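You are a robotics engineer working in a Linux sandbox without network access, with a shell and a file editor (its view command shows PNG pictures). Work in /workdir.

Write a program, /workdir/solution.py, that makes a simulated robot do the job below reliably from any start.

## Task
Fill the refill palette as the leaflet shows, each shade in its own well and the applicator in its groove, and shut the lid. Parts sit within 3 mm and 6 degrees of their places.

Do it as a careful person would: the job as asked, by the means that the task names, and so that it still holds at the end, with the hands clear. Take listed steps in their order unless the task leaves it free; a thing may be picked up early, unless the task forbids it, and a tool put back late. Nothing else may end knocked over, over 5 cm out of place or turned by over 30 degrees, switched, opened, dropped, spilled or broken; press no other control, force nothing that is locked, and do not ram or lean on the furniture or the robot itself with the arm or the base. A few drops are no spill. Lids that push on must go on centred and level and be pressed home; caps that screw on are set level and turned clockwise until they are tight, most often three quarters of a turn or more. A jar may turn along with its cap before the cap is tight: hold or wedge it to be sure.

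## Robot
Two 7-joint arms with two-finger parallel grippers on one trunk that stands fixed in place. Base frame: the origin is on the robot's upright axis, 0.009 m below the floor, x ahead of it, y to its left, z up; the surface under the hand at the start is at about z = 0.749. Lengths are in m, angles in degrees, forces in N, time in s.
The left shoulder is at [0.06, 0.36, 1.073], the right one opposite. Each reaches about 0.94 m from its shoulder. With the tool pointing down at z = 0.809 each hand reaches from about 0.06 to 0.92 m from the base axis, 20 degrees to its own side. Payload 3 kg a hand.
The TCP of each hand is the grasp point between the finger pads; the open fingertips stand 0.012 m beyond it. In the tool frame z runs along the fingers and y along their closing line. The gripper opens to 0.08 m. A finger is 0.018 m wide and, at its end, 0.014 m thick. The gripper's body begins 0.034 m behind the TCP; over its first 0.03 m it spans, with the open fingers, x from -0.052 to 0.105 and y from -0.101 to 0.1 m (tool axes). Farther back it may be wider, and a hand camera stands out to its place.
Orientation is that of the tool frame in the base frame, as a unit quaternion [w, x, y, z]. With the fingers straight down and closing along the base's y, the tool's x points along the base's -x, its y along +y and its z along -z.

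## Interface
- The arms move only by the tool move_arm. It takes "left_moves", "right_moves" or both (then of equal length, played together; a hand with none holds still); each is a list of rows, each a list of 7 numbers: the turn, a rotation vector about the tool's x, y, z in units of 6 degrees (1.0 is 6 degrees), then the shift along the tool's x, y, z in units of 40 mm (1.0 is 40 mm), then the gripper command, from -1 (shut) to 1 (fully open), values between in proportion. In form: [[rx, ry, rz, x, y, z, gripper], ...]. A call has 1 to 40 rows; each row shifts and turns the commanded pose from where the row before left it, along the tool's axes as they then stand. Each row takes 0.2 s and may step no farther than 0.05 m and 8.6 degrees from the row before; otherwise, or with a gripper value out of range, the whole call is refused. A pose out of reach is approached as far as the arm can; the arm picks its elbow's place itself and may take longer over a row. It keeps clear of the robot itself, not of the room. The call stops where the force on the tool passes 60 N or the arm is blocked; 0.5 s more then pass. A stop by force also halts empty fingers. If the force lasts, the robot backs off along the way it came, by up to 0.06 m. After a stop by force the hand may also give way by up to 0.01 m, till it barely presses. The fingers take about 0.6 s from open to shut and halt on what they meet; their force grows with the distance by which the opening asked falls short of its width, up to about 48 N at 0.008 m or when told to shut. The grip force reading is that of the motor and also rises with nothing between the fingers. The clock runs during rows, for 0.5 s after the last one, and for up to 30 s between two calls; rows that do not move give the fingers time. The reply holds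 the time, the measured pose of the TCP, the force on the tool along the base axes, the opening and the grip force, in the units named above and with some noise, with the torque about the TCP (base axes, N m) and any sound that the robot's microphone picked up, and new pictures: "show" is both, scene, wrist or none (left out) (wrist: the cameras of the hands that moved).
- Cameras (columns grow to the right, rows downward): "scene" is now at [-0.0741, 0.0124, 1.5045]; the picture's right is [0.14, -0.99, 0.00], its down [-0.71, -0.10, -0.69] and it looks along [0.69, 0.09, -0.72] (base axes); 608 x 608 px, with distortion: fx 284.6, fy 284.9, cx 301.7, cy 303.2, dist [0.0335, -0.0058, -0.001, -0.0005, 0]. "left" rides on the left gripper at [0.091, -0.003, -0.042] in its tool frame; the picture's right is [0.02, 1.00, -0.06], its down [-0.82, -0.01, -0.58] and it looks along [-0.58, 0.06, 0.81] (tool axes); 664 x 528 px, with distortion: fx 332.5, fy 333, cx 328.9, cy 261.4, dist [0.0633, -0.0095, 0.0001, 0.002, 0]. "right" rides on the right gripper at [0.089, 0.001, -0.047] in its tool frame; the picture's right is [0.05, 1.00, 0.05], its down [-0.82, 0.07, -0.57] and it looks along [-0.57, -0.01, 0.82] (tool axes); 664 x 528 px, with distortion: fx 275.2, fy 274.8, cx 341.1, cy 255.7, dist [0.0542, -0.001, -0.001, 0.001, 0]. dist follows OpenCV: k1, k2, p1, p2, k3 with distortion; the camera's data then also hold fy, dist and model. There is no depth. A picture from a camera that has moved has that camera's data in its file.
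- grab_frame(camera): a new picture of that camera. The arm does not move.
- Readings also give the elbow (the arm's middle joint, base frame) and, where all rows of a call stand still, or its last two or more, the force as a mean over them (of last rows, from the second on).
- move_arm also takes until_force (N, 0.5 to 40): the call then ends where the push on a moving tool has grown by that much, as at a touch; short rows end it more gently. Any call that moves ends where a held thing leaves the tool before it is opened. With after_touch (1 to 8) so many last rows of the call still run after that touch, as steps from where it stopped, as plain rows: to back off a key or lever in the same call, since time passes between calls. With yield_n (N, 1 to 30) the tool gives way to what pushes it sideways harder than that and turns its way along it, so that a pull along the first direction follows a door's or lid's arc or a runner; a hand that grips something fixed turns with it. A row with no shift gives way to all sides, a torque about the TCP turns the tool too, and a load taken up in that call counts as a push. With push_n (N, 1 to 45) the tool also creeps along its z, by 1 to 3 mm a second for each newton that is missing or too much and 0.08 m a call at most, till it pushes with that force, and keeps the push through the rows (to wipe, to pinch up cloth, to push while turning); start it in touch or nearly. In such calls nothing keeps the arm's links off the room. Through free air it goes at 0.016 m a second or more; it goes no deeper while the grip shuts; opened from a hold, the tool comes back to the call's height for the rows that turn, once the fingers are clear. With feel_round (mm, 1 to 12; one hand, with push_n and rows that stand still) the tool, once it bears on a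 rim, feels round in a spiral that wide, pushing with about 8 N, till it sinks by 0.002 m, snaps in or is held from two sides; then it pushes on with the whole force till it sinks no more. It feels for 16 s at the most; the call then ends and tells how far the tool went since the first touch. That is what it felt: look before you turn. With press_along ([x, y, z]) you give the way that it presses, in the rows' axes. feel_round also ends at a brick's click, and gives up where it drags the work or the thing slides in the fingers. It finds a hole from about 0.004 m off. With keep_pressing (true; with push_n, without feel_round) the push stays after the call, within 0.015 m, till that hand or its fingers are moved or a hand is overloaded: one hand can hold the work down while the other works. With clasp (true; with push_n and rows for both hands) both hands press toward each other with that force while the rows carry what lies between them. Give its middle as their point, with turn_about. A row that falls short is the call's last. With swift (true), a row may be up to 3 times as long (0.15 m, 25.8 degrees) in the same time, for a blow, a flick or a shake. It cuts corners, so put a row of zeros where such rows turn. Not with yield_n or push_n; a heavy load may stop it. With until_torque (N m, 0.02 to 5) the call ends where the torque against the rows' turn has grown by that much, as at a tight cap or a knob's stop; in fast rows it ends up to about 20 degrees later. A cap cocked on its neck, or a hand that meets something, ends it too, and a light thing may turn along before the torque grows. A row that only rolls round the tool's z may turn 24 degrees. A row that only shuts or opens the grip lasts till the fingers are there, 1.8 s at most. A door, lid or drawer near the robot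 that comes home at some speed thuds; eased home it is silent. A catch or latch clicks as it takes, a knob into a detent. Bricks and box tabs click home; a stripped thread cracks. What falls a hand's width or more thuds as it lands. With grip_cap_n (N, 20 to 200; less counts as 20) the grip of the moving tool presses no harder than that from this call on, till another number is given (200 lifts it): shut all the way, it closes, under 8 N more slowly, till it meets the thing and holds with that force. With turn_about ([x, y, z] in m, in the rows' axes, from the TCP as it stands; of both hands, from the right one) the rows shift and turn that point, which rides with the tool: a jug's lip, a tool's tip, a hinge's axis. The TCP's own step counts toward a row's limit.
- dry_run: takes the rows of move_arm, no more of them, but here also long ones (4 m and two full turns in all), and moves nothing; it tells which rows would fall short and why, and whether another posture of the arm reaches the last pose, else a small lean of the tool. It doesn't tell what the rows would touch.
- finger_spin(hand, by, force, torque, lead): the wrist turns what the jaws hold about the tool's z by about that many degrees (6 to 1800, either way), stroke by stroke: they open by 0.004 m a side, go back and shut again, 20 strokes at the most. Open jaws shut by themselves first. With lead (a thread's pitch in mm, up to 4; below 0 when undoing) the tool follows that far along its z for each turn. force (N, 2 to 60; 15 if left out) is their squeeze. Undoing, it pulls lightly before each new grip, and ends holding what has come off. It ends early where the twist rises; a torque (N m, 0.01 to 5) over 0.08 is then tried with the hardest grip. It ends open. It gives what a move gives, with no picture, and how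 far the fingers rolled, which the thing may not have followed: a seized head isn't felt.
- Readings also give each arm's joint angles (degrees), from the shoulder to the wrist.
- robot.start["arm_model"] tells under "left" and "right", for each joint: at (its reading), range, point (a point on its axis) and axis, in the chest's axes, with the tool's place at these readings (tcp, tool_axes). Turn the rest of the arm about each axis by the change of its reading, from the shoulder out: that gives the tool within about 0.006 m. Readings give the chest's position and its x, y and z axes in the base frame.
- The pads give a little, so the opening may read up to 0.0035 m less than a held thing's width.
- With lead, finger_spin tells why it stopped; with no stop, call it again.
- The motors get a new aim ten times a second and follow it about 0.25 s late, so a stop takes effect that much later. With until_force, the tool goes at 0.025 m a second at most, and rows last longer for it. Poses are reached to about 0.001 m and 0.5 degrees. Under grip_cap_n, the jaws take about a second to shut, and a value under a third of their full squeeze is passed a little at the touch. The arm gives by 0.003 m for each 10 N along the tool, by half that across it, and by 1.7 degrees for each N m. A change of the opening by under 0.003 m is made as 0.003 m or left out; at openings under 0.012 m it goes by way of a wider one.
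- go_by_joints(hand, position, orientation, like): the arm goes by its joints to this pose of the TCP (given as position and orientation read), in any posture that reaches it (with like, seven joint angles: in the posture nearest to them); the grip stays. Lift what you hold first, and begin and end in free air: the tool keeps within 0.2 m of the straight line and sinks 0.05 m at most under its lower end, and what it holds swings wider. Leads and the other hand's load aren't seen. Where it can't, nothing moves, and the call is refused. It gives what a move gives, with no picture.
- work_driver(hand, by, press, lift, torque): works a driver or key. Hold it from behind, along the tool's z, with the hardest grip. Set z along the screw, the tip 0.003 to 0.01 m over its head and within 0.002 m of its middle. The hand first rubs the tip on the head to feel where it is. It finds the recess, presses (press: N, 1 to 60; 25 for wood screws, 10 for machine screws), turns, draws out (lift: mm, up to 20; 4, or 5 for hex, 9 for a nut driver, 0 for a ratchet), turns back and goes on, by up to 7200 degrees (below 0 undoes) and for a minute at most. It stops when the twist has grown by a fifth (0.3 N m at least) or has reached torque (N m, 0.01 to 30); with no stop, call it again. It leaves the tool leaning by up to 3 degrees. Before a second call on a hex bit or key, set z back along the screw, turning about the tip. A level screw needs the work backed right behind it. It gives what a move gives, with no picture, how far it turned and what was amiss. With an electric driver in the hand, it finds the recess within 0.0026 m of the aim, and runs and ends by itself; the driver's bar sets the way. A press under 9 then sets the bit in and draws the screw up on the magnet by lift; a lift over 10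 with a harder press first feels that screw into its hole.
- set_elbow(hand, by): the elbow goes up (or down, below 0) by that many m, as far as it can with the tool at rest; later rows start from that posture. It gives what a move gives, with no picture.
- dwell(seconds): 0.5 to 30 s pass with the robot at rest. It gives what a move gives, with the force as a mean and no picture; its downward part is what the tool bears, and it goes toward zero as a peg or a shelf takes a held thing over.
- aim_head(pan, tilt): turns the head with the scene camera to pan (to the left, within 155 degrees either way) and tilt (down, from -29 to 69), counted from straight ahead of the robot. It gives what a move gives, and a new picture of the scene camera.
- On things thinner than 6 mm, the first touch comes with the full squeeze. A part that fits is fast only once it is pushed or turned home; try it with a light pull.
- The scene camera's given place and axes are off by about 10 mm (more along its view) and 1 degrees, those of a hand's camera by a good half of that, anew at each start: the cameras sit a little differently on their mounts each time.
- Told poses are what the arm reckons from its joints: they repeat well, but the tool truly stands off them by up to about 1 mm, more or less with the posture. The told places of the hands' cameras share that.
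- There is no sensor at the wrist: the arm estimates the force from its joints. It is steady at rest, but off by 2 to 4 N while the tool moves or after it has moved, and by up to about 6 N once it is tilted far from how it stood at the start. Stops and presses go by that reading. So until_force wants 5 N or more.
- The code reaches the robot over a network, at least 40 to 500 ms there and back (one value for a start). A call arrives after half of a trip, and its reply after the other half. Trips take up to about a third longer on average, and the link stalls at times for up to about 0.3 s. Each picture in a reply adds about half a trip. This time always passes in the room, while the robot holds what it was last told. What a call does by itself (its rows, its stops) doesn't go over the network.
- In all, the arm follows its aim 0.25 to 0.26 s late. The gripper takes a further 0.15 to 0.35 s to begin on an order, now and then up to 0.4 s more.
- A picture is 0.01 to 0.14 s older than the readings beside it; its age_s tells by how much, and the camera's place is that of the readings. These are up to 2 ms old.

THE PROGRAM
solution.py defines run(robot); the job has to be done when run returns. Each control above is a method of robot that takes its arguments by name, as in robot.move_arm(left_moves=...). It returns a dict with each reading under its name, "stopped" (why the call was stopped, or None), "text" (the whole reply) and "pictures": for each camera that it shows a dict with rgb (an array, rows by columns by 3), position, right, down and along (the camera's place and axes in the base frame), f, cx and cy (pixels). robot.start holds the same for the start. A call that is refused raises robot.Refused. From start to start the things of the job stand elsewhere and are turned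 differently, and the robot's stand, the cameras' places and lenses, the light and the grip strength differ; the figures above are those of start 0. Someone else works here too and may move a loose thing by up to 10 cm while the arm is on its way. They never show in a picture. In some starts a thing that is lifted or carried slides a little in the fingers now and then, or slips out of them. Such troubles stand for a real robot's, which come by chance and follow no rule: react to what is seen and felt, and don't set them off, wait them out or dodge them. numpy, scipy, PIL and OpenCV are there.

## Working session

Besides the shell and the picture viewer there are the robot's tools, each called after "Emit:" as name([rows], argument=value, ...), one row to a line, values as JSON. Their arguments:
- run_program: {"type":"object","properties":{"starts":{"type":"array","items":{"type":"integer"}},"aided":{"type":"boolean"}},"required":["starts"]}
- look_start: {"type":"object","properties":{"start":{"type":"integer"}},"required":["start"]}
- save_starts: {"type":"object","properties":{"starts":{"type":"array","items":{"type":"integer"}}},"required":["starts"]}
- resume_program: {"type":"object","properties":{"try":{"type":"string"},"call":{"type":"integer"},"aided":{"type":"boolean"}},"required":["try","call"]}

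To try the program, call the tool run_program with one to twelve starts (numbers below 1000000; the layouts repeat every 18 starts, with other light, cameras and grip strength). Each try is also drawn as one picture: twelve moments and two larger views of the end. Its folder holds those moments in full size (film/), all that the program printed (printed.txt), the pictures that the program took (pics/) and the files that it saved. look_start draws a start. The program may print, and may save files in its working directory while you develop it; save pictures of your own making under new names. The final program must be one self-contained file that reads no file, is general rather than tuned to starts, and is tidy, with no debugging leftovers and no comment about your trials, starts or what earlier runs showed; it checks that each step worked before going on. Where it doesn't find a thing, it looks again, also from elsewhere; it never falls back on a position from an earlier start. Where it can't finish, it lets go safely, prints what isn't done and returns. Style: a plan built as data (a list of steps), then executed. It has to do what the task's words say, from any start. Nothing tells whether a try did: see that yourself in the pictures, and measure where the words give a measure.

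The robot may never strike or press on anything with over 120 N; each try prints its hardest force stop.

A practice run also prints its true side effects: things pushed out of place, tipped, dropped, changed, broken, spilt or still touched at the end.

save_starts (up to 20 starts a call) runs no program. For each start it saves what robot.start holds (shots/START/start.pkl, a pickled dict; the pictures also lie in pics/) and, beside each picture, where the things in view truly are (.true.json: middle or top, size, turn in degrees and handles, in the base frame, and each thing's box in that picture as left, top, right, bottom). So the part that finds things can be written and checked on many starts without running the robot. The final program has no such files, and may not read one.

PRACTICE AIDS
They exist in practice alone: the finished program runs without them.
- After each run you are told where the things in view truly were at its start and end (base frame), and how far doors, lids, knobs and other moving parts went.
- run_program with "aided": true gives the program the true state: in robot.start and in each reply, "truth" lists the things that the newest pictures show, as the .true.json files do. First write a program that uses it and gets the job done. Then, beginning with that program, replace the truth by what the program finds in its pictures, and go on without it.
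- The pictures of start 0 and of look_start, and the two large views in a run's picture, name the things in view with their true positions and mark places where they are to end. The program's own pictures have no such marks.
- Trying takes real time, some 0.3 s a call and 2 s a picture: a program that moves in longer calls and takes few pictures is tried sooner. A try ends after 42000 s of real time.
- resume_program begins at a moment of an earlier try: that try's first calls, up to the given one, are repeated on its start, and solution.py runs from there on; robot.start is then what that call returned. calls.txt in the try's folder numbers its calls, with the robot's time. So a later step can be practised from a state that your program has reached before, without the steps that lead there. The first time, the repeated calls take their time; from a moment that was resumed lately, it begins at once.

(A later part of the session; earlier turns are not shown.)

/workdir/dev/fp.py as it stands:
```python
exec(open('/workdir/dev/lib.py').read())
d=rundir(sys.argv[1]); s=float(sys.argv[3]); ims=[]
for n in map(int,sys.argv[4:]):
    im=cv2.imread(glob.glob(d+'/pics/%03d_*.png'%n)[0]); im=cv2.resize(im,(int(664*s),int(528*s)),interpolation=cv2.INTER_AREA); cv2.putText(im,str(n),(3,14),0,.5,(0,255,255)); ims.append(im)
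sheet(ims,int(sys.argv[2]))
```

```bash
cd /workdir && cat src/b_arm.py
```

```text
# ---------------------------------------------------------------- arms

TOOL_AXES = np.array([-1.0, 1.0, -1.0])
UPPER_ARM, FOREARM, FOREARM_KINK = 0.3266, 0.3928, 12.1
WRIST_HEIGHT, WRIST_OFFSET = 0.207, 0.088
LONGEST_SPAN = 0.706
ROLL_PLAY = 145
ELBOW_UP = [0, 0, 0, 120, 0, 60, 0]
ROW_TIME = 0.2
FAST, STEADY, SLOW, FEELING = 0.22, 0.12, 0.05, 0.01
PRESS_STEP = 1.5 * MM
LIGHT_TOUCH, HARDEST_PUSH = 6, 50
LIGHT_GRIP = 20
# The gripper's body and the wrist, in mm: two corners of each box and the spacing of its points.
HAND_BOXES = [((-23, -104, 33), (23, 104, 135), 10), ((-34, -50, 75), (34, 50, 115), 12),
              ((23, -18, 45), (55, 18, 88), 9), ((-80, -10, 70), (-34, 10, 106), 12),
              ((0, -84, 112), (84, 0, 160), 17), ((-54, -54, 112), (54, 54, 300), 19)]
# The same for the forearm's end, from the wrist: x runs along it, and y toward the robot's middle.
FOREARM_BOXES = [((-120, -55, -30), (30, 130, 55), 31), ((-105, -55, -58), (30, 130, -58), 16),
                 ((46, -55, -46), (46, 130, -46), 16), ((58, -55, -30), (58, 130, 30), 16)]


class Arm:
    """One arm: its reach, the room its hand takes, and its moves."""

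    def __init__(self, robot, name):
        self.robot, self.name = robot, name
        self.side = 1 if name == "left" else -1
        self.shoulder = np.add(robot.start["chest position"], [0.06, 0.36 * self.side, 0])
        self.rest = np.array([0.38, 0.54 * self.side, 1.08, 0, 0, 0])
        self.ready = np.array([0.64, 0.26 * self.side, 1.05, 0, 0, 0])
        self.mount = np.zeros(6)
        self.white = None
        self.load = None
        self.load_frame = None
        self.picked_at = None
        self.heard_click = False
        self.read(robot.start)
        self.aperture = min(self.opening, FULL_OPENING)
        self.camera = np.linalg.inv(frames(self.pose)) @ camera_frame(robot.start["pictures"][name])
        x, y, _ = self.camera[:3, 3] / MM
        camera = [((x - 28, y - 18, 56), (x + 14, y + 18, 90), 9), ((x - 16, y - 18, 44), (x + 6, y + 18, 56), 9)]
        self.body = np.vstack([box_surface(*box) for box in HAND_BOXES + camera]) * MM
        self.forearm = np.vstack([box_surface(*box) for box in FOREARM_BOXES]) * [1, -self.side, 1] * MM

    def __str__(self):
        return self.name

    @property
    def parked(self):
        return np.linalg.norm(self.pose[:3] - self.rest[:3]) < 0.02

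    @property
    def twisted(self):
        """Whether the upper arm has turned far from where the elbow points up."""
        return abs(self.reply[self.name + "_joint angles"][2]) > 50

    @property
    def gripping(self):
        return self.aperture == 0 and self.opening > 4 * MM

    def bearing(self, point):
        return np.degrees(np.arctan2(point[1] - self.shoulder[1], point[0] - self.shoulder[0]))

    def read(self, reply):
        self.reply = reply
        self.heard_click |= "click" in reply.get("text", "")
        w, x, y, z = reply[self.name + "_orientation"]
        matrix = frame(*reply[self.name + "_position"])
        matrix[:3, :3] = Rotation.from_quat([x, y, z, w]).as_matrix() * TOOL_AXES
        self.pose = self.poses_for(matrix)
        self.opening = reply[self.name + "_opening"]

    def posture(self, poses):
        """With the elbow up: the wrist's place from the shoulder, its bend and its roll."""
        matrices = frames(poses * [1, 1, 1, 1, 1, 0])
        up = matrices[..., :3, 2]
        wrist = flange = poses[..., :3] + WRIST_HEIGHT * up - self.shoulder
        for _ in range(4):
            span = np.linalg.norm(wrist, axis=-1, keepdims=True)
            out = wrist / span
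            cosine = (span ** 2 + FOREARM ** 2 - UPPER_ARM ** 2) / (2 * span * FOREARM)
            dip = np.arccos(np.clip(cosine, -1, 1)) + np.radians(FOREARM_KINK)
            forearm = out * np.cos(dip) + unit(out * out[..., 2:] - [0, 0, 1]) * np.sin(dip)
            along = (forearm * up).sum(-1, keepdims=True)
            in_plane = unit(np.cross(np.cross([0, 0, 1], out), up))
            lack = np.maximum(0.5 - (forearm * in_plane).sum(-1, keepdims=True), 0)
            ahead = unit(forearm - along * up + lack * in_plane)
            wrist = flange - WRIST_OFFSET * ahead
        bend = np.degrees(np.arctan2((forearm * ahead).sum(-1), -along[..., 0]))
        heading = np.arctan2((ahead * matrices[..., :3, 1]).sum(-1), (ahead * matrices[..., :3, 0]).sum(-1))
        return wrist, bend, poses[..., 5] - np.degrees(heading) + 45 * self.side

    def poses_for(self, matrices):
        """The poses of hand frames, each yaw wound into the wrist's range."""
        poses = poses_of(matrices)
        roll = self.posture(poses)[2]
        poses[..., 5] += wrapped(roll) - roll
        return poses

    def strain(self, poses):
        """How awkward the poses are; infinite where they are out of reach."""
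        wrist, bend, roll = self.posture(poses)
        span = np.linalg.norm(wrist, axis=-1)
        cost = (np.maximum(span - 0.67, 0) / 0.025) ** 2 + (roll / 130) ** 4 + np.maximum(15 - bend, 0) / 12
        apart = np.linalg.norm(poses[..., :2] - self.rest[:2] * [1, -1], axis=-1) > 0.24
        return np.where(apart & (span < LONGEST_SPAN) & (bend > -15) & (np.abs(roll) < ROLL_PLAY), cost, np.inf)

    @staticmethod
    def finger_pieces(opening):
        """Points on the tips and the shanks of both fingers."""
        width, inner = FINGER_HALF_WIDTH, opening / 2
        tip = box_surface((-width, inner, -FINGERTIP), (width, inner + FINGER_THICKNESS, 10 * MM), 4 * MM)
        shank = box_surface((-width - 2 * MM, inner, 10 * MM), (width + 2 * MM, inner + 19 * MM, 36 * MM), 9 * MM)
        shank[:, 1] += (shank[:, 2] - 10 * MM) * 0.35
        return [tip, shank, tip * [1, -1, 1], shank * [1, -1, 1]]

    def fingers(self, opening):
        return np.vstack(self.finger_pieces(opening))

    def bulk(self, poses):
        """Points on the gripper's body, its camera, the wrist and the forearm's end, at each of the poses."""
        _, bend, roll = self.posture(poses)
        hand = frames(poses)
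        wrist = hand @ frames(np.multiply.outer(45 * self.side - roll, [0, 0, 0, 0, 0, 1]))
        wrist = wrist @ frame(-WRIST_OFFSET, 0, WRIST_HEIGHT) @ frames(np.multiply.outer(90 - bend, [0, 0, 0, 0, 1, 0]))
        return np.concatenate([carried(hand, self.body), carried(wrist, self.forearm)], -2)

    def hull(self, poses, opening):
        """Points on the whole hand at each of the poses."""
        return np.concatenate([carried(frames(poses), self.fingers(opening)), self.bulk(poses)], -2)

    def row(self, turn=(0, 0, 0), shift=(0, 0, 0)):
        """A row of move_arm from a turn and a shift in the hand's frame."""
        grip = np.clip(2 * self.aperture / FULL_OPENING - 1, -1, 1)
        return np.concatenate([TOOL_AXES * turn / 6, TOOL_AXES * shift / 0.04, [grip]]).tolist()

    def send(self, rows, **options):
        """Play rows; tells whether they ended at a touch that was asked for."""
        self.read(self.robot.move_arm(**{self.name + "_moves": rows}, **options))
        reason = self.reply["stopped"]
        if reason and "as much as was asked" not in reason:
            raise Setback(reason.split(";")[0])
        return bool(reason)

    def move(self, waypoints, speed=FAST, feel=None):
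        """Go through the waypoints; with feel, only up to a touch of that force, which is told."""
        poses = stepped([self.pose, *waypoints], speed * ROW_TIME, 8)
        matrices = frames(np.vstack([self.pose, poses]))
        rows = [self.row(Rotation.from_matrix(step[:3, :3]).as_rotvec(degrees=True), step[:3, 3])
                for step in np.linalg.inv(matrices[:-1]) @ matrices[1:]]
        options = {"until_force": feel} if feel else {}
        for first in range(0, len(rows), 40):
            if self.send(rows[first:first + 40], **options):
                return True
        if np.linalg.norm(self.pose[:3] - poses[-1, :3]) > 10 * MM:
            raise Setback(f"the {self.name} hand fell short of its goal")
        return False

    def move_by_joints(self, pose):
        """Go to a pose high over the table, and arrive with the elbow up."""
        x, y, z, w = Rotation.from_matrix(frames(pose)[:3, :3] * TOOL_AXES).as_quat().tolist()
        try:
            self.read(self.robot.go_by_joints(hand=self.name, position=pose[:3].tolist(), orientation=[w, x, y, z],
                                              like=ELBOW_UP))
        except self.robot.Refused:
            self.move([pose])

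    def settle(self, pose):
        """Go to a nearby pose and take out what the arm lags behind it."""
        for _ in range(3):
            if np.abs(self.pose - pose)[:3].max() > 0.6 * MM or np.abs(self.pose - pose)[3:].max() > 0.8:
                self.move([pose], SLOW)

    def back_off(self, by):
        count = int(by / (SLOW * ROW_TIME)) + 1
        self.send([self.row(shift=(0, 0, by / count))] * count)

    def press_home(self):
        """Press ahead in small steps, to just past a click or up to the hardest push, and come away again."""
        depth, enough = 0, False
        while not enough:
            enough = self.heard_click
            self.send([self.row(shift=(0, 0, -PRESS_STEP))])
            depth += PRESS_STEP
            enough |= depth > 40 * MM or np.linalg.norm(self.reply[self.name + "_contact_force"]) > HARDEST_PUSH
        self.back_off(depth + 25 * MM)

    def grip(self, aperture):
        self.aperture = aperture
        self.send([self.row()], grip_cap_n=LIGHT_GRIP)

    def holds(self, width):
        return -4 * MM < self.opening - width < 2 * MM

    def look(self):
        return View(self.robot.grab_frame(camera=self.name)["pictures"][self.name], self)


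# ---------------------------------------------------------------- ways and grips

TALLEST_PART = 19 * MM
HOVER = 36 * MM
PINCH_HEIGHT = 2.3 * MM
RELEASE_PLAY = 3.5 * MM
TAB_PLAY = 18 * MM
PITCHES = 0, -10, 10, -20, 20, -28, 28
FAR_PITCHES = *PITCHES, -32, 32, -37, 37, -45, 45
SKEWS = 0, -10, 10


def ways_between(start, goal):
    """Lists of waypoints from one pose to another: at several heights, straight or with a corner."""
    ends = np.array([start, goal])
    offsets = np.arange(-3, 4) * 0.06
    for lift in 0, 0.025, 0.06, 0.11, 0.17, 0.24:
        first, last = raised(ends, np.maximum(ends[:, 2].min() + lift - ends[:, 2], 0))
        yield [start, first, last, goal]
        for dx, dy, share in product(offsets, offsets, (0.5, 0, 1)):
            corner = first + (last - first) * share
            corner[:3] = (first[:3] + last[:3]) / 2 + [dx, dy, 0]
            yield [start, first, corner, last, goal]


def route(scene, arm, goal):
    """Waypoints of a short free way to the goal; a load is kept low."""
    solids = scene.obstacles(but=arm.load) + [scene.base_solid()]
    opening = max(arm.opening, arm.aperture)
    load = np.zeros((0, 3))
    if arm.load:
        half = scene.half(arm.load)
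        load = carried(arm.load_frame, box_surface(-half, half, 8 * MM))

    def gaps(poses):
        return gap_to(solids, np.concatenate([arm.hull(poses, opening), carried(frames(poses), load)], -2))

    def free(way, wanted):
        for shift, turn in (0.08, 60), (0.012, 7):
            poses = stepped(way, shift, turn)
            apart = np.linalg.norm(poses[:, None, :3] - ends[:, :3], axis=-1)
            needed = np.minimum(end_gaps + np.maximum(apart - 0.03, 0) / 4, wanted).min(1)
            if np.isinf(arm.strain(poses[apart.min(1) > 0.03])).any() or (gaps(poses) < needed).any():
                return False
        return True

    def out_from_under(end):
        for distance, direction in product(np.arange(6) * 0.03, range(0, 360, 30)):
            beside = end + np.append(frame(yaw=direction)[:3, 0] * distance, [0, 0, 0])
            above = stepped([raised(beside, 0.02), raised(beside, 0.16)], 0.02, 1)
            if gaps(above).min() > 8 * MM and free([end, beside], 4 * MM):
                return beside
        return end

    def length(way):
        legs = np.diff(way, axis=0)[:, :3] * [1, 1, 4 if arm.load else 0.5]
        return np.linalg.norm(legs, axis=1).sum() + 0.01 * len(way)

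    ends = np.array([arm.pose, goal])
    end_gaps = gaps(ends) - 1.5 * MM
    detours = [[arm.pose, *way, goal] for way in ways_between(*map(out_from_under, ends))]
    ways = sorted([*ways_between(*ends), *detours], key=length)
    for wanted, way in product((4 * MM, 2 * MM) if arm.load else (12 * MM, 4 * MM), ways):
        if free(way, wanted):
            return way[1:]
    raise Setback(f"no free way for the {arm.name} hand")


def travel(scene, arm, goal):
    """Go to a pose by a free way, halting at its corners so as not to cut them."""
    for waypoint in route(scene, arm, goal):
        change = np.abs(waypoint - arm.pose)
        if change[:3].max() > 2.5 * MM or change[3:].max() > 1.5:
            low = min(waypoint[2], arm.pose[2]) < scene.table + 0.16
            arm.move([waypoint], STEADY if low else FAST)


def first_free(scene, arm, poses, costs, opening, gap):
    """The cheapest of the poses that the hand can take; None without one."""
    costs = costs + arm.strain(poses)
    solids = scene.obstacles()
    for index in np.argsort(costs)[:np.isfinite(costs).sum()]:
        hull = arm.hull(poses[index], opening)
        if hull[:, 2].min() > scene.table + TALLEST_PART + gap and gap_to(solids, hull, 2 * gap) > gap:
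            return poses[index]
    return None


def viewpoint(scene, arm, points, eye, yaw, earlier, gap):
    """A pose that shows the points, near a wished place of the camera and yaw, and apart from earlier views."""
    steps = np.arange(-4, 5) * 0.035
    offsets = np.array(list(product(steps, steps, (0, 0.035, 0.07, 0.12, 0.18))))
    outward = unit(eye[:2] - arm.shoulder[:2])
    attitudes = frames([(0, 0, 0, lean * outward[1], -lean * outward[0], yaw + turn)
                        for lean in (0, 15, 30) for turn in range(0, 360, 30)])
    eyes = np.repeat(eye + offsets, len(attitudes), 0)
    hands = np.tile(attitudes, (len(offsets), 1, 1))
    hands[:, :3, 3] = eyes - hands[:, :3, :3] @ arm.camera[:3, 3]
    right, down, depth = np.moveaxis(carried(np.linalg.inv(hands @ arm.camera), points), -1, 0)
    shown = (np.abs(right) < 0.85 * depth) & (down > -0.68 * depth) & (down < 0.3 * depth)
    poses = arm.poses_for(hands)
    costs = np.linalg.norm(eyes - eye, axis=1) / 0.035 + np.abs(wrapped(poses[:, 5] - yaw)) / 50
    costs += tilt_of(poses) / 20 + 14 * (1 - shown.mean(1))
    for view in earlier:
        costs += 6 * (np.linalg.norm(eyes[:, :2] - view.camera[:2, 3], axis=1) < 0.06)
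    pose = first_free(scene, arm, poses, costs, FULL_OPENING, gap)
    if pose is None:
        raise Setback(f"no place for the {arm.name} hand to look from")
    return pose


def grips_on(scene, part, pitches=PITCHES, skews=(0,)):
    """The ways to hold a part: hand frames in its upright frame, as taken and as held, with widths and costs."""
    half = scene.half(part)
    turns = (0, 90, 180, 270) if part.standing or part.shape is OBLONG else part.shape.turns
    shifts = [0]
    if part.shape is STICK:
        to_seat = within(frames(part.pose), scene.seat_frame(part)[:3, 3])[0] * scene.over_base(part.pose[:3])
        shifts += [side * BETWEEN_ROWS * scene.scale + np.clip(to_seat, -9 * MM, 9 * MM) for side in (-1, 1)]
    rolls = (0, -12, 12) if part.shape is STICK or tilt_of(part.pose) > 1 else (0,)
    deepest = 2 * half[2] - (3 if part.shape is STICK else 4) * MM
    depths = deepest, deepest - 2.6 * MM, max(deepest - 5 * MM, 3.3 * MM)
    taken, held, widths, costs = [], [], [], []
    for turn, shift, pitch, roll, skew, depth in product(turns, shifts, pitches, rolls, skews, depths):
        pinch = frame(shift, 0, PINCH_HEIGHT, yaw=turn)
        height = half[2] - depth - PINCH_HEIGHT + abs(pitch) / 14 * MM
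        hand = frame(lean_y=pitch) @ frame(z=height + FINGERTIP)
        taken.append(pinch @ frame(z=abs(roll) / 8 * MM, lean_x=roll, yaw=skew) @ hand)
        held.append(pinch @ hand)
        widths.append(2 * half[0 if turn % 180 == 90 else 1])
        by_its_faces = part.standing and turn % 180 == 0
        costs.append((pitch / 12) ** 2 + abs(roll) / 3 + abs(skew) / 2 + ((deepest - depth) / (1.5 * MM)) ** 2
                     + (shift / 0.02) ** 2 + 15 * by_its_faces)
    return np.array(taken), np.array(held), np.array(widths), np.array(costs)


def working_cost(scene, arm, part, poses, openings, least_gap):
    """The cost of coming down to each pose at a part; infinite where there is no room."""
    keys, inverse = np.unique(np.round(np.column_stack([poses, openings]), 5) + 0.0, axis=0, return_inverse=True)
    poses, openings = keys[:, :6], keys[:, 6]
    costs = arm.strain(poses)
    solids = scene.obstacles(but=part)
    for opening in np.unique(openings):
        chosen = np.isfinite(costs) & (openings == opening)
        hull = arm.hull(poses[chosen], opening)
        gap = gap_to(solids, hull)
        ground = np.minimum(hull[..., 2].min(-1) - scene.table, gap_to([scene.base_solid()], hull))
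        free = (gap > least_gap) & (ground > 0.2 * MM)
        for height in np.linspace(0, HOVER, 5)[1:]:
            gap[free] = np.minimum(gap[free], gap_to(scene.tall_solids(), hull[free] + [0, 0, height]))
        crowding = (np.maximum(7 * MM - gap, 0) / (3.5 * MM)) ** 2
        costs[chosen] += np.where(free & (gap > least_gap), crowding, np.inf)
    return costs[inverse.ravel()]


def release_poses(scene, arm, matrices, floor):
    """The hand poses of these frames, raised where the fingertips would reach under the floor."""
    poses = arm.poses_for(matrices)
    lowest = carried(matrices, arm.fingers(2 * ROUND.half[1] * scene.scale)[::3])[..., 2].min(-1)
    return raised(poses, np.maximum(floor + 0.8 * MM - lowest, 0))


@dataclass
class Transfer:
    """How one hand takes a part to a target; held is the part's frame in the hand's."""
    cost: float
    arm: Arm
    held: np.ndarray
    pick: np.ndarray
    place: np.ndarray
    width: float
    opening: float


def pick_options(scene, arm, part, taken, widths):
    """For each grip: the hand's pose, the opening to come down with, and the cost."""
    picks = arm.poses_for(frames(part.pose) @ taken)
    plays, least_gaps, extra_costs = np.array([13, 7, 4.5]) * MM, (0.5 * MM, 0.5 * MM, -MM), (0, 2, 9)
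    costs = np.array([working_cost(scene, arm, part, picks, widths + play, gap) + extra
                      for play, gap, extra in zip(plays, least_gaps, extra_costs)])
    cost = costs.min(0) + (tilt_of(picks) / 25) ** 2
    for yaw in part.failed_grips:
        cost += 12 * (np.abs(wrapped(picks[:, 5] - yaw, 180)) < 35)
    return picks, widths + plays[costs.argmin(0)], cost


def best_transfer(scene, arms, part, grips, goals):
    """The easiest way to the first goal that can be reached, each as target frames and a floor; None without one."""
    taken, held, widths, grip_costs = grips
    picking = {arm: pick_options(scene, arm, part, taken, widths) for arm in arms}
    for targets, floor in goals:
        hands = np.array(targets) @ held[:, None]
        upright = (np.abs(hands[..., 2, 1]) < 0.02) & (hands[..., 2, 2] > 0.52)
        options = []
        for arm, (picks, openings, pick_costs) in picking.items():
            grip, target = np.nonzero(np.isfinite(pick_costs)[:, None] & upright)
            if not len(grip):
                continue
            places = release_poses(scene, arm, hands[grip, target], floor)
            costs = working_cost(scene, arm, part, places, widths[grip] + RELEASE_PLAY, -1.5 * MM)
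            costs += (grip_costs + pick_costs + np.abs(picks[:, 5] - arm.pose[5]) / 150)[grip]
            costs += np.abs(places[:, 5] - picks[grip, 5]) / 120 + (tilt_of(places) / 30) ** 4
            best = costs.argmin()
            if np.isfinite(costs[best]):
                chosen = grip[best]
                options.append(Transfer(costs[best], arm, np.linalg.inv(held[chosen]), picks[chosen], places[best],
                                        widths[chosen], openings[chosen]))
        if options:
            return min(options, key=lambda option: option.cost)
    return None


def transfer_to_seat(scene, arms, part):
    """A way to bring a part to its seat; None without one, or while another part lies there."""
    seat, half = scene.seat_frame(part), scene.half(part)
    taken = gap_to(scene.part_solids(but=part), carried(seat, box_surface(-half, half, 4 * MM))) < MM
    if taken or part.lie is not FACE_UP:
        return None
    targets = [seat @ frame(yaw=turn) for turn in part.shape.turns]
    goals = [(targets, scene.palette[2] + height * scene.scale) for height in (0, WELL_DEPTH)]
    return best_transfer(scene, arms, part, grips_on(scene, part), goals)


def aside_frames(scene, part, tip):
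    """Ways to let a part go at the origin, tipped by an angle about its length."""
    _, width, height = scene.half(part)
    tipped = frame(z=width * np.sin(np.radians(tip)) + height * np.cos(np.radians(tip)), lean_x=tip)
    turns = part.shape.turns if part.lie is FACE_DOWN else (0,)
    return np.array([frame(yaw=yaw) @ tipped @ frame(yaw=turn) for yaw in range(0, 360, 30) for turn in turns])


def spare_spots(scene, arms, part):
    """Places with room for a part: first where parts have lain, then beside the palette; nearer ones first."""
    rim = box_surface((-1, -1, 0), (1, 1, 1), 1)
    rim = rim[(rim[:, 2] == 0) & rim.any(1)] * (BASE_HALF * scene.scale + 55 * MM)
    beside = carried(frames(scene.palette), rim) * [1, 1, 0] + [0, 0, scene.table]
    solids = scene.lid_solids(None) + scene.leaflet_solids() + scene.part_solids(but=part) + [scene.base_solid()]
    column = np.outer(np.arange(12) * 0.01, [0, 0, 1])
    room = min(scene.half(part)[0] + 25 * MM, 50 * MM)

    def roomy(spots):
        spots = [spot for spot in spots if gap_to(solids, spot + column, 2 * room) > room]
        return sorted(spots, key=lambda spot: max(np.linalg.norm(spot - arm.shoulder) for arm in arms))

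    return roomy(scene.free_spots)[:4] + roomy(beside)


def transfer_aside(scene, arms, part):
    """A way to lay a part on a spare spot, if it can so that one that isn't face up topples on by a quarter."""
    tips = (0,) if part.lie is FACE_UP else (55, 0) if part.standing else (77, 0)
    goals = [(frame(*spot) @ aside_frames(scene, part, tip), spot[2])
             for tip, spot in product(tips, spare_spots(scene, arms, part))]
    grips = grips_on(scene, part, FAR_PITCHES, (0,) if part.shape is ROUND else SKEWS)
    return best_transfer(scene, arms, part, grips, goals)


def note_laid_aside(part, transfer):
    """Note where and how a part comes to lie when it is let go at the end of a transfer."""
    part.pose = poses_of(frames(transfer.place) @ transfer.held)
    if tilt_of(part.pose) > 45:
        part.pose[5] = np.degrees(np.arctan2(part.pose[4], part.pose[3]))
        part.lie = FACE_UP if part.standing else ON_SIDE
    part.pose[3:5] = 0


@dataclass
class Swing:
    """How a hand holds the lid by the ends of its tab and turns with it to an angle."""
    cost: float
    arm: Arm
    angle: float
    entry: np.ndarray
    arc: np.ndarray
    leave: np.ndarray


def tab_grip(scene, arm, pitch, yaw):
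    """The hand's frame in the lid's, with the fingers beside the tab and just clear of the lid."""
    grip = frame(z=TAB_HEIGHT * scene.scale) @ frame(lean_x=pitch, yaw=yaw) @ frame(z=2 * MM)
    points = carried(grip, arm.fingers(0))
    level = (points[:, 2] > -2 * MM) & (points[:, 2] < LID_HEIGHT * scene.scale + 3 * MM)
    return frame(y=-LID_LENGTH * scene.scale - 2 * MM - points[level, 1].max()) @ grip


def best_swing(scene, arms, goal):
    """The easiest way to swing the lid toward an angle, as far as one grip goes; None without one."""
    angles = np.linspace(scene.lid, goal, int(abs(goal - scene.lid) / 4) + 2)
    hinges = np.array([scene.lid_frame(angle) for angle in angles])
    solids = scene.leaflet_solids() + scene.part_solids() + [scene.base_solid()]
    opening = 2 * TAB_HALF_WIDTH * scene.scale + TAB_PLAY
    options = []
    for arm, pitch, yaw in product(arms, range(0, 181, 10), (90, -90)):
        grip = tab_grip(scene, arm, pitch, yaw)
        held, clear = poses = arm.poses_for(np.array([hinges @ grip, hinges @ grip @ frame(z=40 * MM)]))
        costs = (arm.strain(poses) + (tilt_of(poses) / 45) ** 4).max(0)
        costs[(tilt_of(held) > 64) | (np.abs(held[:, 5] - held[0, 5]) > 90)] = np.inf
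        count = np.isfinite(np.maximum.accumulate(costs)).sum()
        if count < 2:
            continue
        hull = arm.hull(poses[:, :count], opening)
        gaps = np.minimum(gap_to(solids, hull), hull[..., 2].min(-1) - scene.table - 6 * MM).min(0)
        gaps = np.minimum(gaps, gap_to(scene.lid_solids(scene.lid), arm.bulk(held[0])))
        costs = costs[:count] + np.where(gaps > 6 * MM, np.maximum(18 * MM - gaps, 0) / (4 * MM), np.inf)
        for last, cost in enumerate(np.maximum.accumulate(costs)):
            left = abs(goal - angles[last])
            if np.isfinite(cost) and (left == 0 or last >= 4):
                cost += left / 3 + 3 * (left > 0)
                options.append(Swing(cost, arm, angles[last], clear[0], held[:last + 1], clear[last]))
    return min(options, key=lambda option: option.cost, default=None)


def tab_is_barred(scene, arms):
    """Whether the lid stands so far toward the leaflet that a hand could hardly take its tab."""
    tab = carried(scene.lid_frame(scene.lid), [[0, -LID_LENGTH * scene.scale, 0]])
    farther = replace(scene, palette=scene.palette + [6 * MM, 0, 0, 0, 0, 0], parts=[])
    return gap_to(scene.leaflet_solids(), tab, 0.1) < 0.1 and not best_swing(farther, arms, 0)
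```

```bash
cd /workdir && sed -n 40,60p runs/052_start206/calls.txt | tr '\n' ';'; echo; ls runs/052_start206/pics | grep png | head -24 | tr '\n' ' '; python dev/fp.py 052_start206 4 0.5 15 19 23 26 29 31 33 35 37 40 $(ls runs/052_start206/pics | grep png | cut -c1-3 | awk '$1+0>40' | head -2 | sed 's/^0*//' | tr '\n' ' ')
```

```text
40 82.3 s grab_frame;41 89.0 s move_arm;42 89.7 s move_arm;43 91.0 s move_arm;44 92.4 s move_arm;45 94.9 s move_arm;46 94.9 s grab_frame;47 97.6 s move_arm;48 97.7 s grab_frame;49 102.0 s move_arm;50 102.0 s grab_frame;51 104.9 s move_arm;52 104.9 s grab_frame;53 109.0 s move_arm;54 109.1 s grab_frame;55 115.3 s move_arm;56 116.1 s move_arm;57 116.1 s grab_frame;58 121.9 s move_arm;59 123.5 s move_arm;60 123.5 s grab_frame;
000_left.png 000_right.png 000_scene.png 005_left.png 011_right.png 015_scene.png 019_left.png 022_left.png 024_left.png 027_left.png 029_left.png 033_left.png 037_left.png 039_left.png 042_left.png 044_left.png 047_left.png 050_left.png 058_left.png 060_left.png 063_left.png 065_left.png 068_left.png 072_left.png Traceback (most recent call last):
  File "/workdir/dev/fp.py", line 4, in <module>
    im=cv2.imread(glob.glob(d+'/pics/%03d_*.png'%n)[0]); im=cv2.resize(im,(int(664*s),int(528*s)),interpolation=cv2.INTER_AREA); cv2.putText(im,str(n),(3,14),0,.5,(0,255,255)); ims.append(im)
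                  ~~~~~~~~~~~~~~~~~~~~~~~~~~~~~~~~~^^^
IndexError: list index out of range
```

View /workdir/dev/a.png

```text
The path /workdir/dev/a.png does not exist. Please provide a valid path.
```

```bash
cd /workdir && cmp solution.py data/solution_050.py && echo same; python dev/fp.py 052_start206 3 0.6 19 29 33 37 44 47 50 58 72 && ls -la dev/a.png; ls runs/052_start206/film
```

```text
same
-rw-r--r-- 1 agent agent 1679107 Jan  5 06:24 dev/a.png
00_0s.png
01_24s.png
02_71s.png
03_102s.png
04_145s.png
05_184s.png
06_296s.png
07_378s.png
08_530s.png
09_654s.png
10_853s.png
11_937s.png
```

View /workdir/dev/a.png

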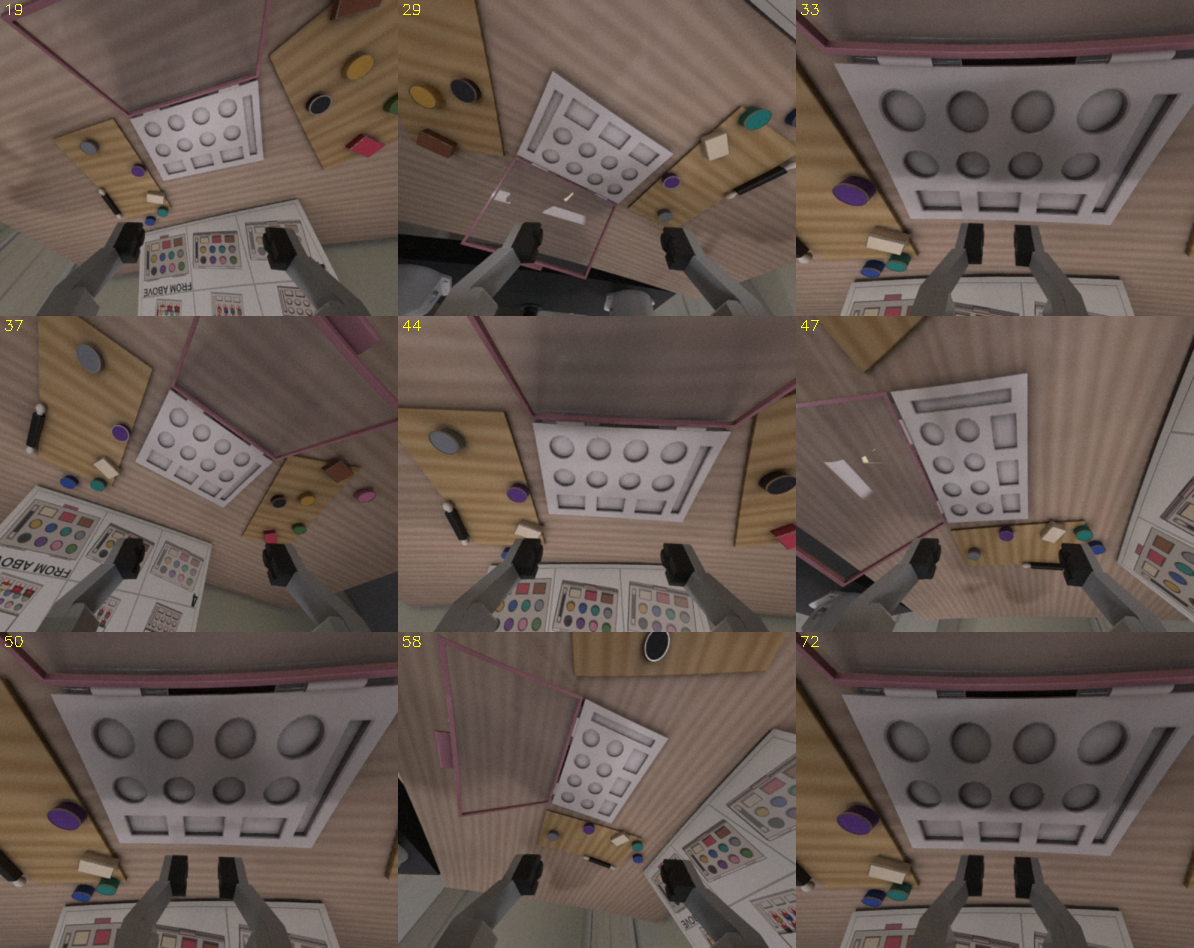

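```bash
cd /workdir && cat > solution.py <<'EOF'
def run(robot):
    r = robot.start
    print({k: r[k] for k in ("t", "stopped", "left_position", "left_contact_force", "left_ft_torque", "left_opening")})
    print(r["text"][:300])
    r = robot.move_arm(left_moves=[[0, 0, 0, 0, 0, -0.225, -0.5]] * 5)
    print({k: r[k] for k in ("t", "stopped", "left_position", "left_contact_force", "left_ft_torque", "left_opening")})
EOF
python dev/fp.py 052_start213 3 0.6 468 470 472 481 487 498 500 502 507
```

```text
(no output)
```

Emit:
resume_program(try="052_start206", call=41)

```text
start 206: the program ran to its end; ended at 90 s after 1 calls; force stops 1, the hardest at 60 N; side effects: the hand isn't clear of pal case; picture: runs/053_start206/film.png
truly, at the start (base frame, m): refill palette middle [0.657, -0.069, 0.756], turned 71.0 degrees; eyeshadow refill middle [0.768, 0.193, 0.761], turned 144.0 degrees; eyeshadow refill middle [0.649, 0.251, 0.756], turned 133.0 degrees; eyeshadow refill middle [0.639, -0.212, 0.761], turned -16.0 degrees; eyeshadow refill middle [0.705, 0.107, 0.761], turned -5.0 degrees; eyeshadow refill middle [0.552, -0.245, 0.761], turned -29.0 degrees; eyeshadow refill middle [0.763, -0.258, 0.761], turned 160.0 degrees; eyeshadow refill middle [0.778, -0.317, 0.756], turned 0.0 degrees; eyeshadow refill middle [0.684, 0.155, 0.761], turned -48.0 degrees; bronzer refill middle [0.612, 0.163, 0.761], turned -114.0 degrees; blush refill middle [0.818, 0.149, 0.761], turned -149.0 degrees; highlighter refill middle [0.717, -0.238, 0.761], turned -137.0 degrees; applicator middle [0.676, -0.344, 0.761], turned 65.0 degrees; shade board middle [0.639, -0.267, 0.752], turned -106.0 degrees; refill palette lid middle [0.529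, -0.025, 0.802], turned to 140.0 degrees (shut 0.0, open 140.0)
truly, at the end (base frame, m): refill palette middle [0.657, -0.069, 0.756], turned 71.0 degrees; eyeshadow refill middle [0.768, 0.193, 0.761], turned 144.0 degrees; eyeshadow refill middle [0.649, 0.251, 0.756], turned 133.0 degrees; eyeshadow refill middle [0.639, -0.212, 0.761], turned -16.0 degrees; eyeshadow refill middle [0.705, 0.107, 0.761], turned -5.0 degrees; eyeshadow refill middle [0.552, -0.245, 0.761], turned -29.0 degrees; eyeshadow refill middle [0.763, -0.258, 0.761], turned 160.0 degrees; eyeshadow refill middle [0.778, -0.317, 0.756], turned 0.0 degrees; eyeshadow refill middle [0.684, 0.155, 0.761], turned -48.0 degrees; bronzer refill middle [0.612, 0.163, 0.761], turned -114.0 degrees; blush refill middle [0.818, 0.149, 0.761], turned -149.0 degrees; highlighter refill middle [0.717, -0.238, 0.761], turned -137.0 degrees; applicator middle [0.676, -0.344, 0.761], turned 65.0 degrees; refill palette lid middle [0.529, -0.025, 0.801], turned to 140.0 degrees (shut 0.0, open 140.0); shade board middle [0.639, -0.267, 0.752], turned -106.0 degrees; shade board middle [0.724, 0.147, 0.752], turned -87.0 degrees
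truly, parts that move: refill palette lid turns from 0 (shut) to 140 (open) degrees: 140 at the start, 140 to 140 on the way, 140 at the end
{'t': 89.0, 'stopped': "stopped in row 29 (left hand): the force on the tool changed by as much as was asked; the commanded pose now lies on the row's line, as far along as the tool got", 'left_position': [0.6745, -0.0855, 0.775], 'left_contact_force': [-1.1, 1.5, 0.6], 'left_ft_torque': [0.05, -0.16, 0.0], 'left_opening': 0.02}
t: 89.0
left_position: [0.6745, -0.0855, 0.775]
left_orientation: [0.0, 0.169, 0.986, 0.0]
left_contact_force: [-1.1, 1.5, 0.6]
left_ft_torque: [0.05, -0.16, 0.0]
left_opening: 0.02
left_grasp_force: 0.0
left_joint angles: [31.4, 61.6, 6.8, 66.3, -7.6, 52.4, 19.8]
left_elbow: [0.3251, 0.1861, 1.151]
{'t': 89.7, 'stopped': 'stopped in row 1 (left hand): the force on the tool passed its limit at 60 N (the readings are from after the stop); the commanded pose is now the measured one', 'left_position': [0.674, -0.0852, 0.775], 'left_contact_force': [-0.9, -0.3, -1.8], 'left_ft_torque': [0.11, -0.12, 0.0], 'left_opening': 0.02}
```

View /workdir/dev/a.png

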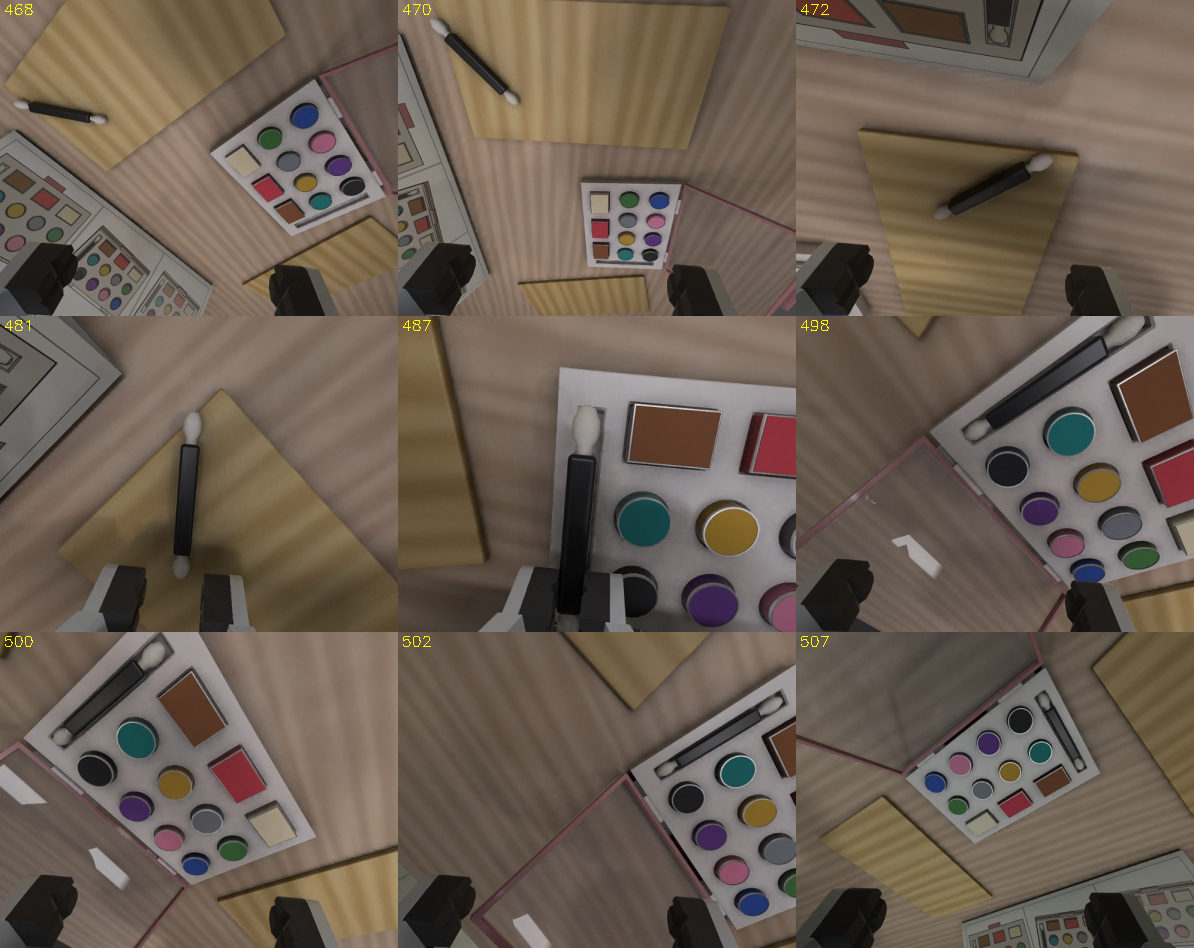

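```bash
cd /workdir && cp data/solution_050.py solution.py && cat > /tmp/z.py <<'EOF'
import cv2,glob,numpy as np
d='/workdir/runs/052_start213/pics/'
def c(n,x0,y0,x1,y1,s):
    im=cv2.imread(glob.glob(d+'%03d_*.png'%n)[0])[y0:y1,x0:x1].astype(np.float32)
    im=(255*(im/255)**0.55).astype(np.uint8)
    return cv2.resize(im,(600,480),interpolation=cv2.INTER_CUBIC)
a=c(498,260,0,620,288,2); b=c(500,60,0,310,200,2); e=c(502,400,70,664,281,2); f=c(487,130,130,500,426,2)
cv2.imwrite('/workdir/dev/a.png',np.vstack([np.hstack([a,b]),np.hstack([e,f])]))
EOF
python /tmp/z.py; sed -n 440,470p runs/052_start213/calls.txt | tr '\n' ';'; grep -n "STICK\|WELL_DEPTH\|WELL_MARGIN" src/a_geometry.py src/f_parts.py src/d_palette.py
```

```text
440 771.5 s move_arm;441 775.2 s move_arm;442 775.3 s grab_frame;443 776.2 s move_arm;444 777.0 s move_arm;445 778.6 s move_arm;446 779.6 s move_arm;447 781.0 s move_arm;448 782.4 s move_arm;449 787.0 s move_arm;450 788.4 s move_arm;451 790.9 s move_arm;452 790.9 s grab_frame;453 792.5 s move_arm;454 792.6 s grab_frame;455 794.9 s move_arm;456 794.9 s grab_frame;457 802.1 s move_arm;458 804.2 s go_by_joints;459 806.9 s go_by_joints;460 809.6 s move_arm;461 809.6 s grab_frame;462 811.8 s move_arm;463 811.9 s grab_frame;464 814.7 s move_arm;465 814.8 s grab_frame;466 816.4 s move_arm;467 816.4 s grab_frame;468 819.4 s move_arm;469 822.1 s go_by_joints;470 824.8 s go_by_joints;src/a_geometry.py:36:STICK = Shape((50 * MM, 5.25 * MM, 5.25 * MM), ((84 * MM, 0, 90),))
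src/a_geometry.py:38:WELL_DEPTH = 6 * MM
src/a_geometry.py:204:        height = part.shape.half[2] - WELL_DEPTH
src/f_parts.py:30:    if shape is STICK:
src/f_parts.py:41:    top, outward = face_outline(scene, STICK)
src/f_parts.py:62:    if shape is STICK:
src/f_parts.py:71:    spread = np.multiply(spread, [1, 1, 1, shape is not STICK, 1, shape is not ROUND or lie is not FACE_UP])
src/f_parts.py:73:    measure, reach = (rise_in_light, 5 * MM) if shape is STICK else (first_change, 3.5 * MM)
src/f_parts.py:111:    face_down = part.tumbled and shape is not STICK and rim_shine(scene, views, part, free) < LEAST_SHINE
src/f_parts.py:146:    if part.shape is STICK or lying[0] > 0.85:
src/f_parts.py:192:    for shape, yaw_step in (ROUND, 180), (OBLONG, 10), (STICK, 4):
src/f_parts.py:247:    if part.tumbled and part.shape is not STICK and rim_shine(scene, views, part, found) < LEAST_SHINE / 3:
src/d_palette.py:5:WELL_MARGIN = 1.3 * MM
src/d_palette.py:27:    for shape in ROUND, OBLONG, STICK:
src/d_palette.py:28:        points, outward = rim_points(np.add(shape.half, WELL_MARGIN), 4 * MM, shape is ROUND)
```

View /workdir/dev/a.png

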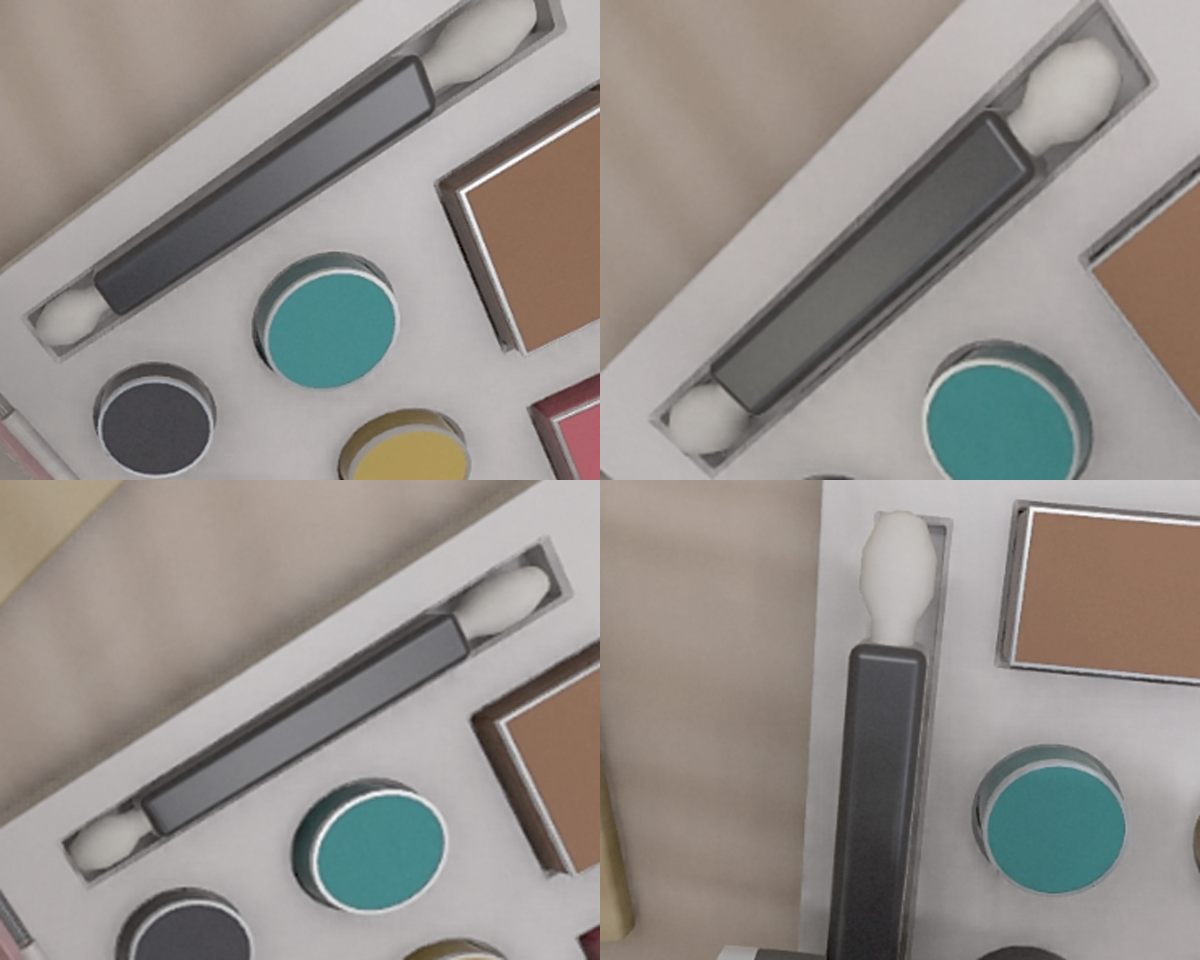

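```bash
cd /workdir && cat > solution.py <<'EOF'
def run(robot):
    r = robot.grab_frame(camera="scene")
    for x in r["truth"]:
        if "applicator" in x["name"] or "palette" in x["name"] or "bronzer" in x["name"]:
            print({k: v for k, v in x.items() if k not in ("box", "boxes", "handles")})
EOF
```

```text
(no output)
```

Emit:
resume_program(try="052_start213", call=469, aided=true)

```text
start 213: the program ran to its end; ended at 822 s after 1 calls; force stops 0; side effects: none; picture: runs/054_start213/film.png
truly, at the start (base frame, m): refill palette middle [0.634, 0.142, 0.742], turned 82.0 degrees; eyeshadow refill middle [0.656, -0.122, 0.748], turned -11.0 degrees; eyeshadow refill middle [0.713, 0.518, 0.742], turned -143.0 degrees; eyeshadow refill middle [0.724, -0.125, 0.748], turned -5.0 degrees; eyeshadow refill middle [0.778, 0.309, 0.748], turned -21.0 degrees; eyeshadow refill middle [0.797, 0.241, 0.742], turned 144.0 degrees; eyeshadow refill middle [0.664, 0.011, 0.742], turned -27.0 degrees; eyeshadow refill middle [0.597, 0.015, 0.742], turned -47.0 degrees; eyeshadow refill middle [0.859, 0.227, 0.742], turned 160.0 degrees; highlighter refill middle [0.737, -0.038, 0.748], turned 166.0 degrees; blush refill middle [0.656, 0.29, 0.748], turned 95.0 degrees; bronzer refill middle [0.908, 0.383, 0.742], turned 170.0 degrees; applicator middle [0.767, -0.151, 0.747], turned 25.0 degrees; refill palette lid middle [0.508, 0.16, 0.785], turned to 140.0 degrees (shut 0.0, open 140.0); shade board middle [0.662, -0.086, 0.739], turned -101.0 degrees; shade board middle [0.74, 0.354, 0.739], turned -88.0 degrees
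truly, at the end (base frame, m): refill palette middle [0.634, 0.142, 0.742], turned 82.0 degrees; eyeshadow refill middle [0.585, 0.079, 0.748], turned -3.0 degrees; eyeshadow refill middle [0.59, 0.118, 0.748], turned -148.0 degrees; eyeshadow refill middle [0.596, 0.159, 0.748], turned 106.0 degrees; eyeshadow refill middle [0.602, 0.199, 0.748], turned -31.0 degrees; eyeshadow refill middle [0.625, 0.073, 0.748], turned 136.0 degrees; eyeshadow refill middle [0.63, 0.113, 0.748], turned -22.0 degrees; eyeshadow refill middle [0.636, 0.153, 0.748], turned -54.0 degrees; eyeshadow refill middle [0.642, 0.193, 0.748], turned 154.0 degrees; highlighter refill middle [0.666, 0.074, 0.748], turned 82.0 degrees; blush refill middle [0.674, 0.127, 0.748], turned 82.0 degrees; bronzer refill middle [0.681, 0.181, 0.748], turned 82.0 degrees; applicator middle [0.644, 0.222, 0.747], turned 82.0 degrees
truly, parts that move: refill palette lid turns from 0 (shut) to 140 (open) degrees: 140 at the start, 140 to 140 on the way, 140 at the end
{'name': 'refill palette', 'centre': [0.634, 0.142, 0.742], 'size': [0.193, 0.131, 0.012], 'yaw': 82.0, 'tilt': 0, 'foot_top_z': [0.736, 0.748]}
{'name': 'bronzer refill', 'centre': [0.681, 0.181, 0.748], 'size': [0.037, 0.025, 0.012], 'yaw': 82.0, 'tilt': 0, 'foot_top_z': [0.742, 0.753]}
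{'name': 'applicator', 'centre': [0.644, 0.222, 0.747], 'size': [0.01, 0.097, 0.01], 'yaw': 82.0, 'tilt': 0, 'foot_top_z': [0.742, 0.752]}
```

Emit:
resume_program(try="052_start213", call=513, aided=true)

```text
start 213: the program ran to its end; ended at 911 s after 1 calls; force stops 0; side effects: none; picture: runs/055_start213/film.png
truly, at the start (base frame, m): refill palette middle [0.634, 0.142, 0.742], turned 82.0 degrees; eyeshadow refill middle [0.656, -0.122, 0.748], turned -11.0 degrees; eyeshadow refill middle [0.713, 0.518, 0.742], turned -143.0 degrees; eyeshadow refill middle [0.724, -0.125, 0.748], turned -5.0 degrees; eyeshadow refill middle [0.778, 0.309, 0.748], turned -21.0 degrees; eyeshadow refill middle [0.797, 0.241, 0.742], turned 144.0 degrees; eyeshadow refill middle [0.664, 0.011, 0.742], turned -27.0 degrees; eyeshadow refill middle [0.597, 0.015, 0.742], turned -47.0 degrees; eyeshadow refill middle [0.859, 0.227, 0.742], turned 160.0 degrees; highlighter refill middle [0.737, -0.038, 0.748], turned 166.0 degrees; blush refill middle [0.656, 0.29, 0.748], turned 95.0 degrees; bronzer refill middle [0.908, 0.383, 0.742], turned 170.0 degrees; applicator middle [0.767, -0.151, 0.747], turned 25.0 degrees; refill palette lid middle [0.508, 0.16, 0.785], turned to 140.0 degrees (shut 0.0, open 140.0); shade board middle [0.662, -0.086, 0.739], turned -101.0 degrees; shade board middle [0.74, 0.354, 0.739], turned -88.0 degrees
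truly, at the end (base frame, m): refill palette middle [0.636, 0.14, 0.742], turned 82.0 degrees; eyeshadow refill middle [0.586, 0.077, 0.748], turned 1.0 degrees; eyeshadow refill middle [0.592, 0.117, 0.748], turned -151.0 degrees; eyeshadow refill middle [0.597, 0.157, 0.748], turned 112.0 degrees; eyeshadow refill middle [0.603, 0.197, 0.748], turned -20.0 degrees; eyeshadow refill middle [0.627, 0.071, 0.748], turned 136.0 degrees; eyeshadow refill middle [0.632, 0.111, 0.748], turned -24.0 degrees; eyeshadow refill middle [0.638, 0.151, 0.748], turned -55.0 degrees; eyeshadow refill middle [0.643, 0.191, 0.748], turned 107.0 degrees; highlighter refill middle [0.668, 0.072, 0.748], turned 82.0 degrees; blush refill middle [0.675, 0.125, 0.748], turned 82.0 degrees; bronzer refill middle [0.682, 0.179, 0.748], turned 83.0 degrees; applicator middle [0.648, 0.22, 0.749], turned 82.0 degrees
truly, parts that move: refill palette lid turns from 0 (shut) to 140 (open) degrees: 140 at the start, -0 to 140 on the way, -0 at the end
{'name': 'refill palette', 'centre': [0.636, 0.14, 0.742], 'size': [0.193, 0.131, 0.012], 'yaw': 82.0, 'tilt': 0, 'foot_top_z': [0.736, 0.748]}
{'name': 'bronzer refill', 'centre': [0.682, 0.179, 0.748], 'size': [0.037, 0.025, 0.012], 'yaw': 83.0, 'tilt': 0, 'foot_top_z': [0.742, 0.753]}
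{'name': 'applicator', 'centre': [0.648, 0.22, 0.749], 'size': [0.01, 0.097, 0.01], 'yaw': 82.0, 'tilt': 39, 'foot_top_z': [0.742, 0.756]}
```

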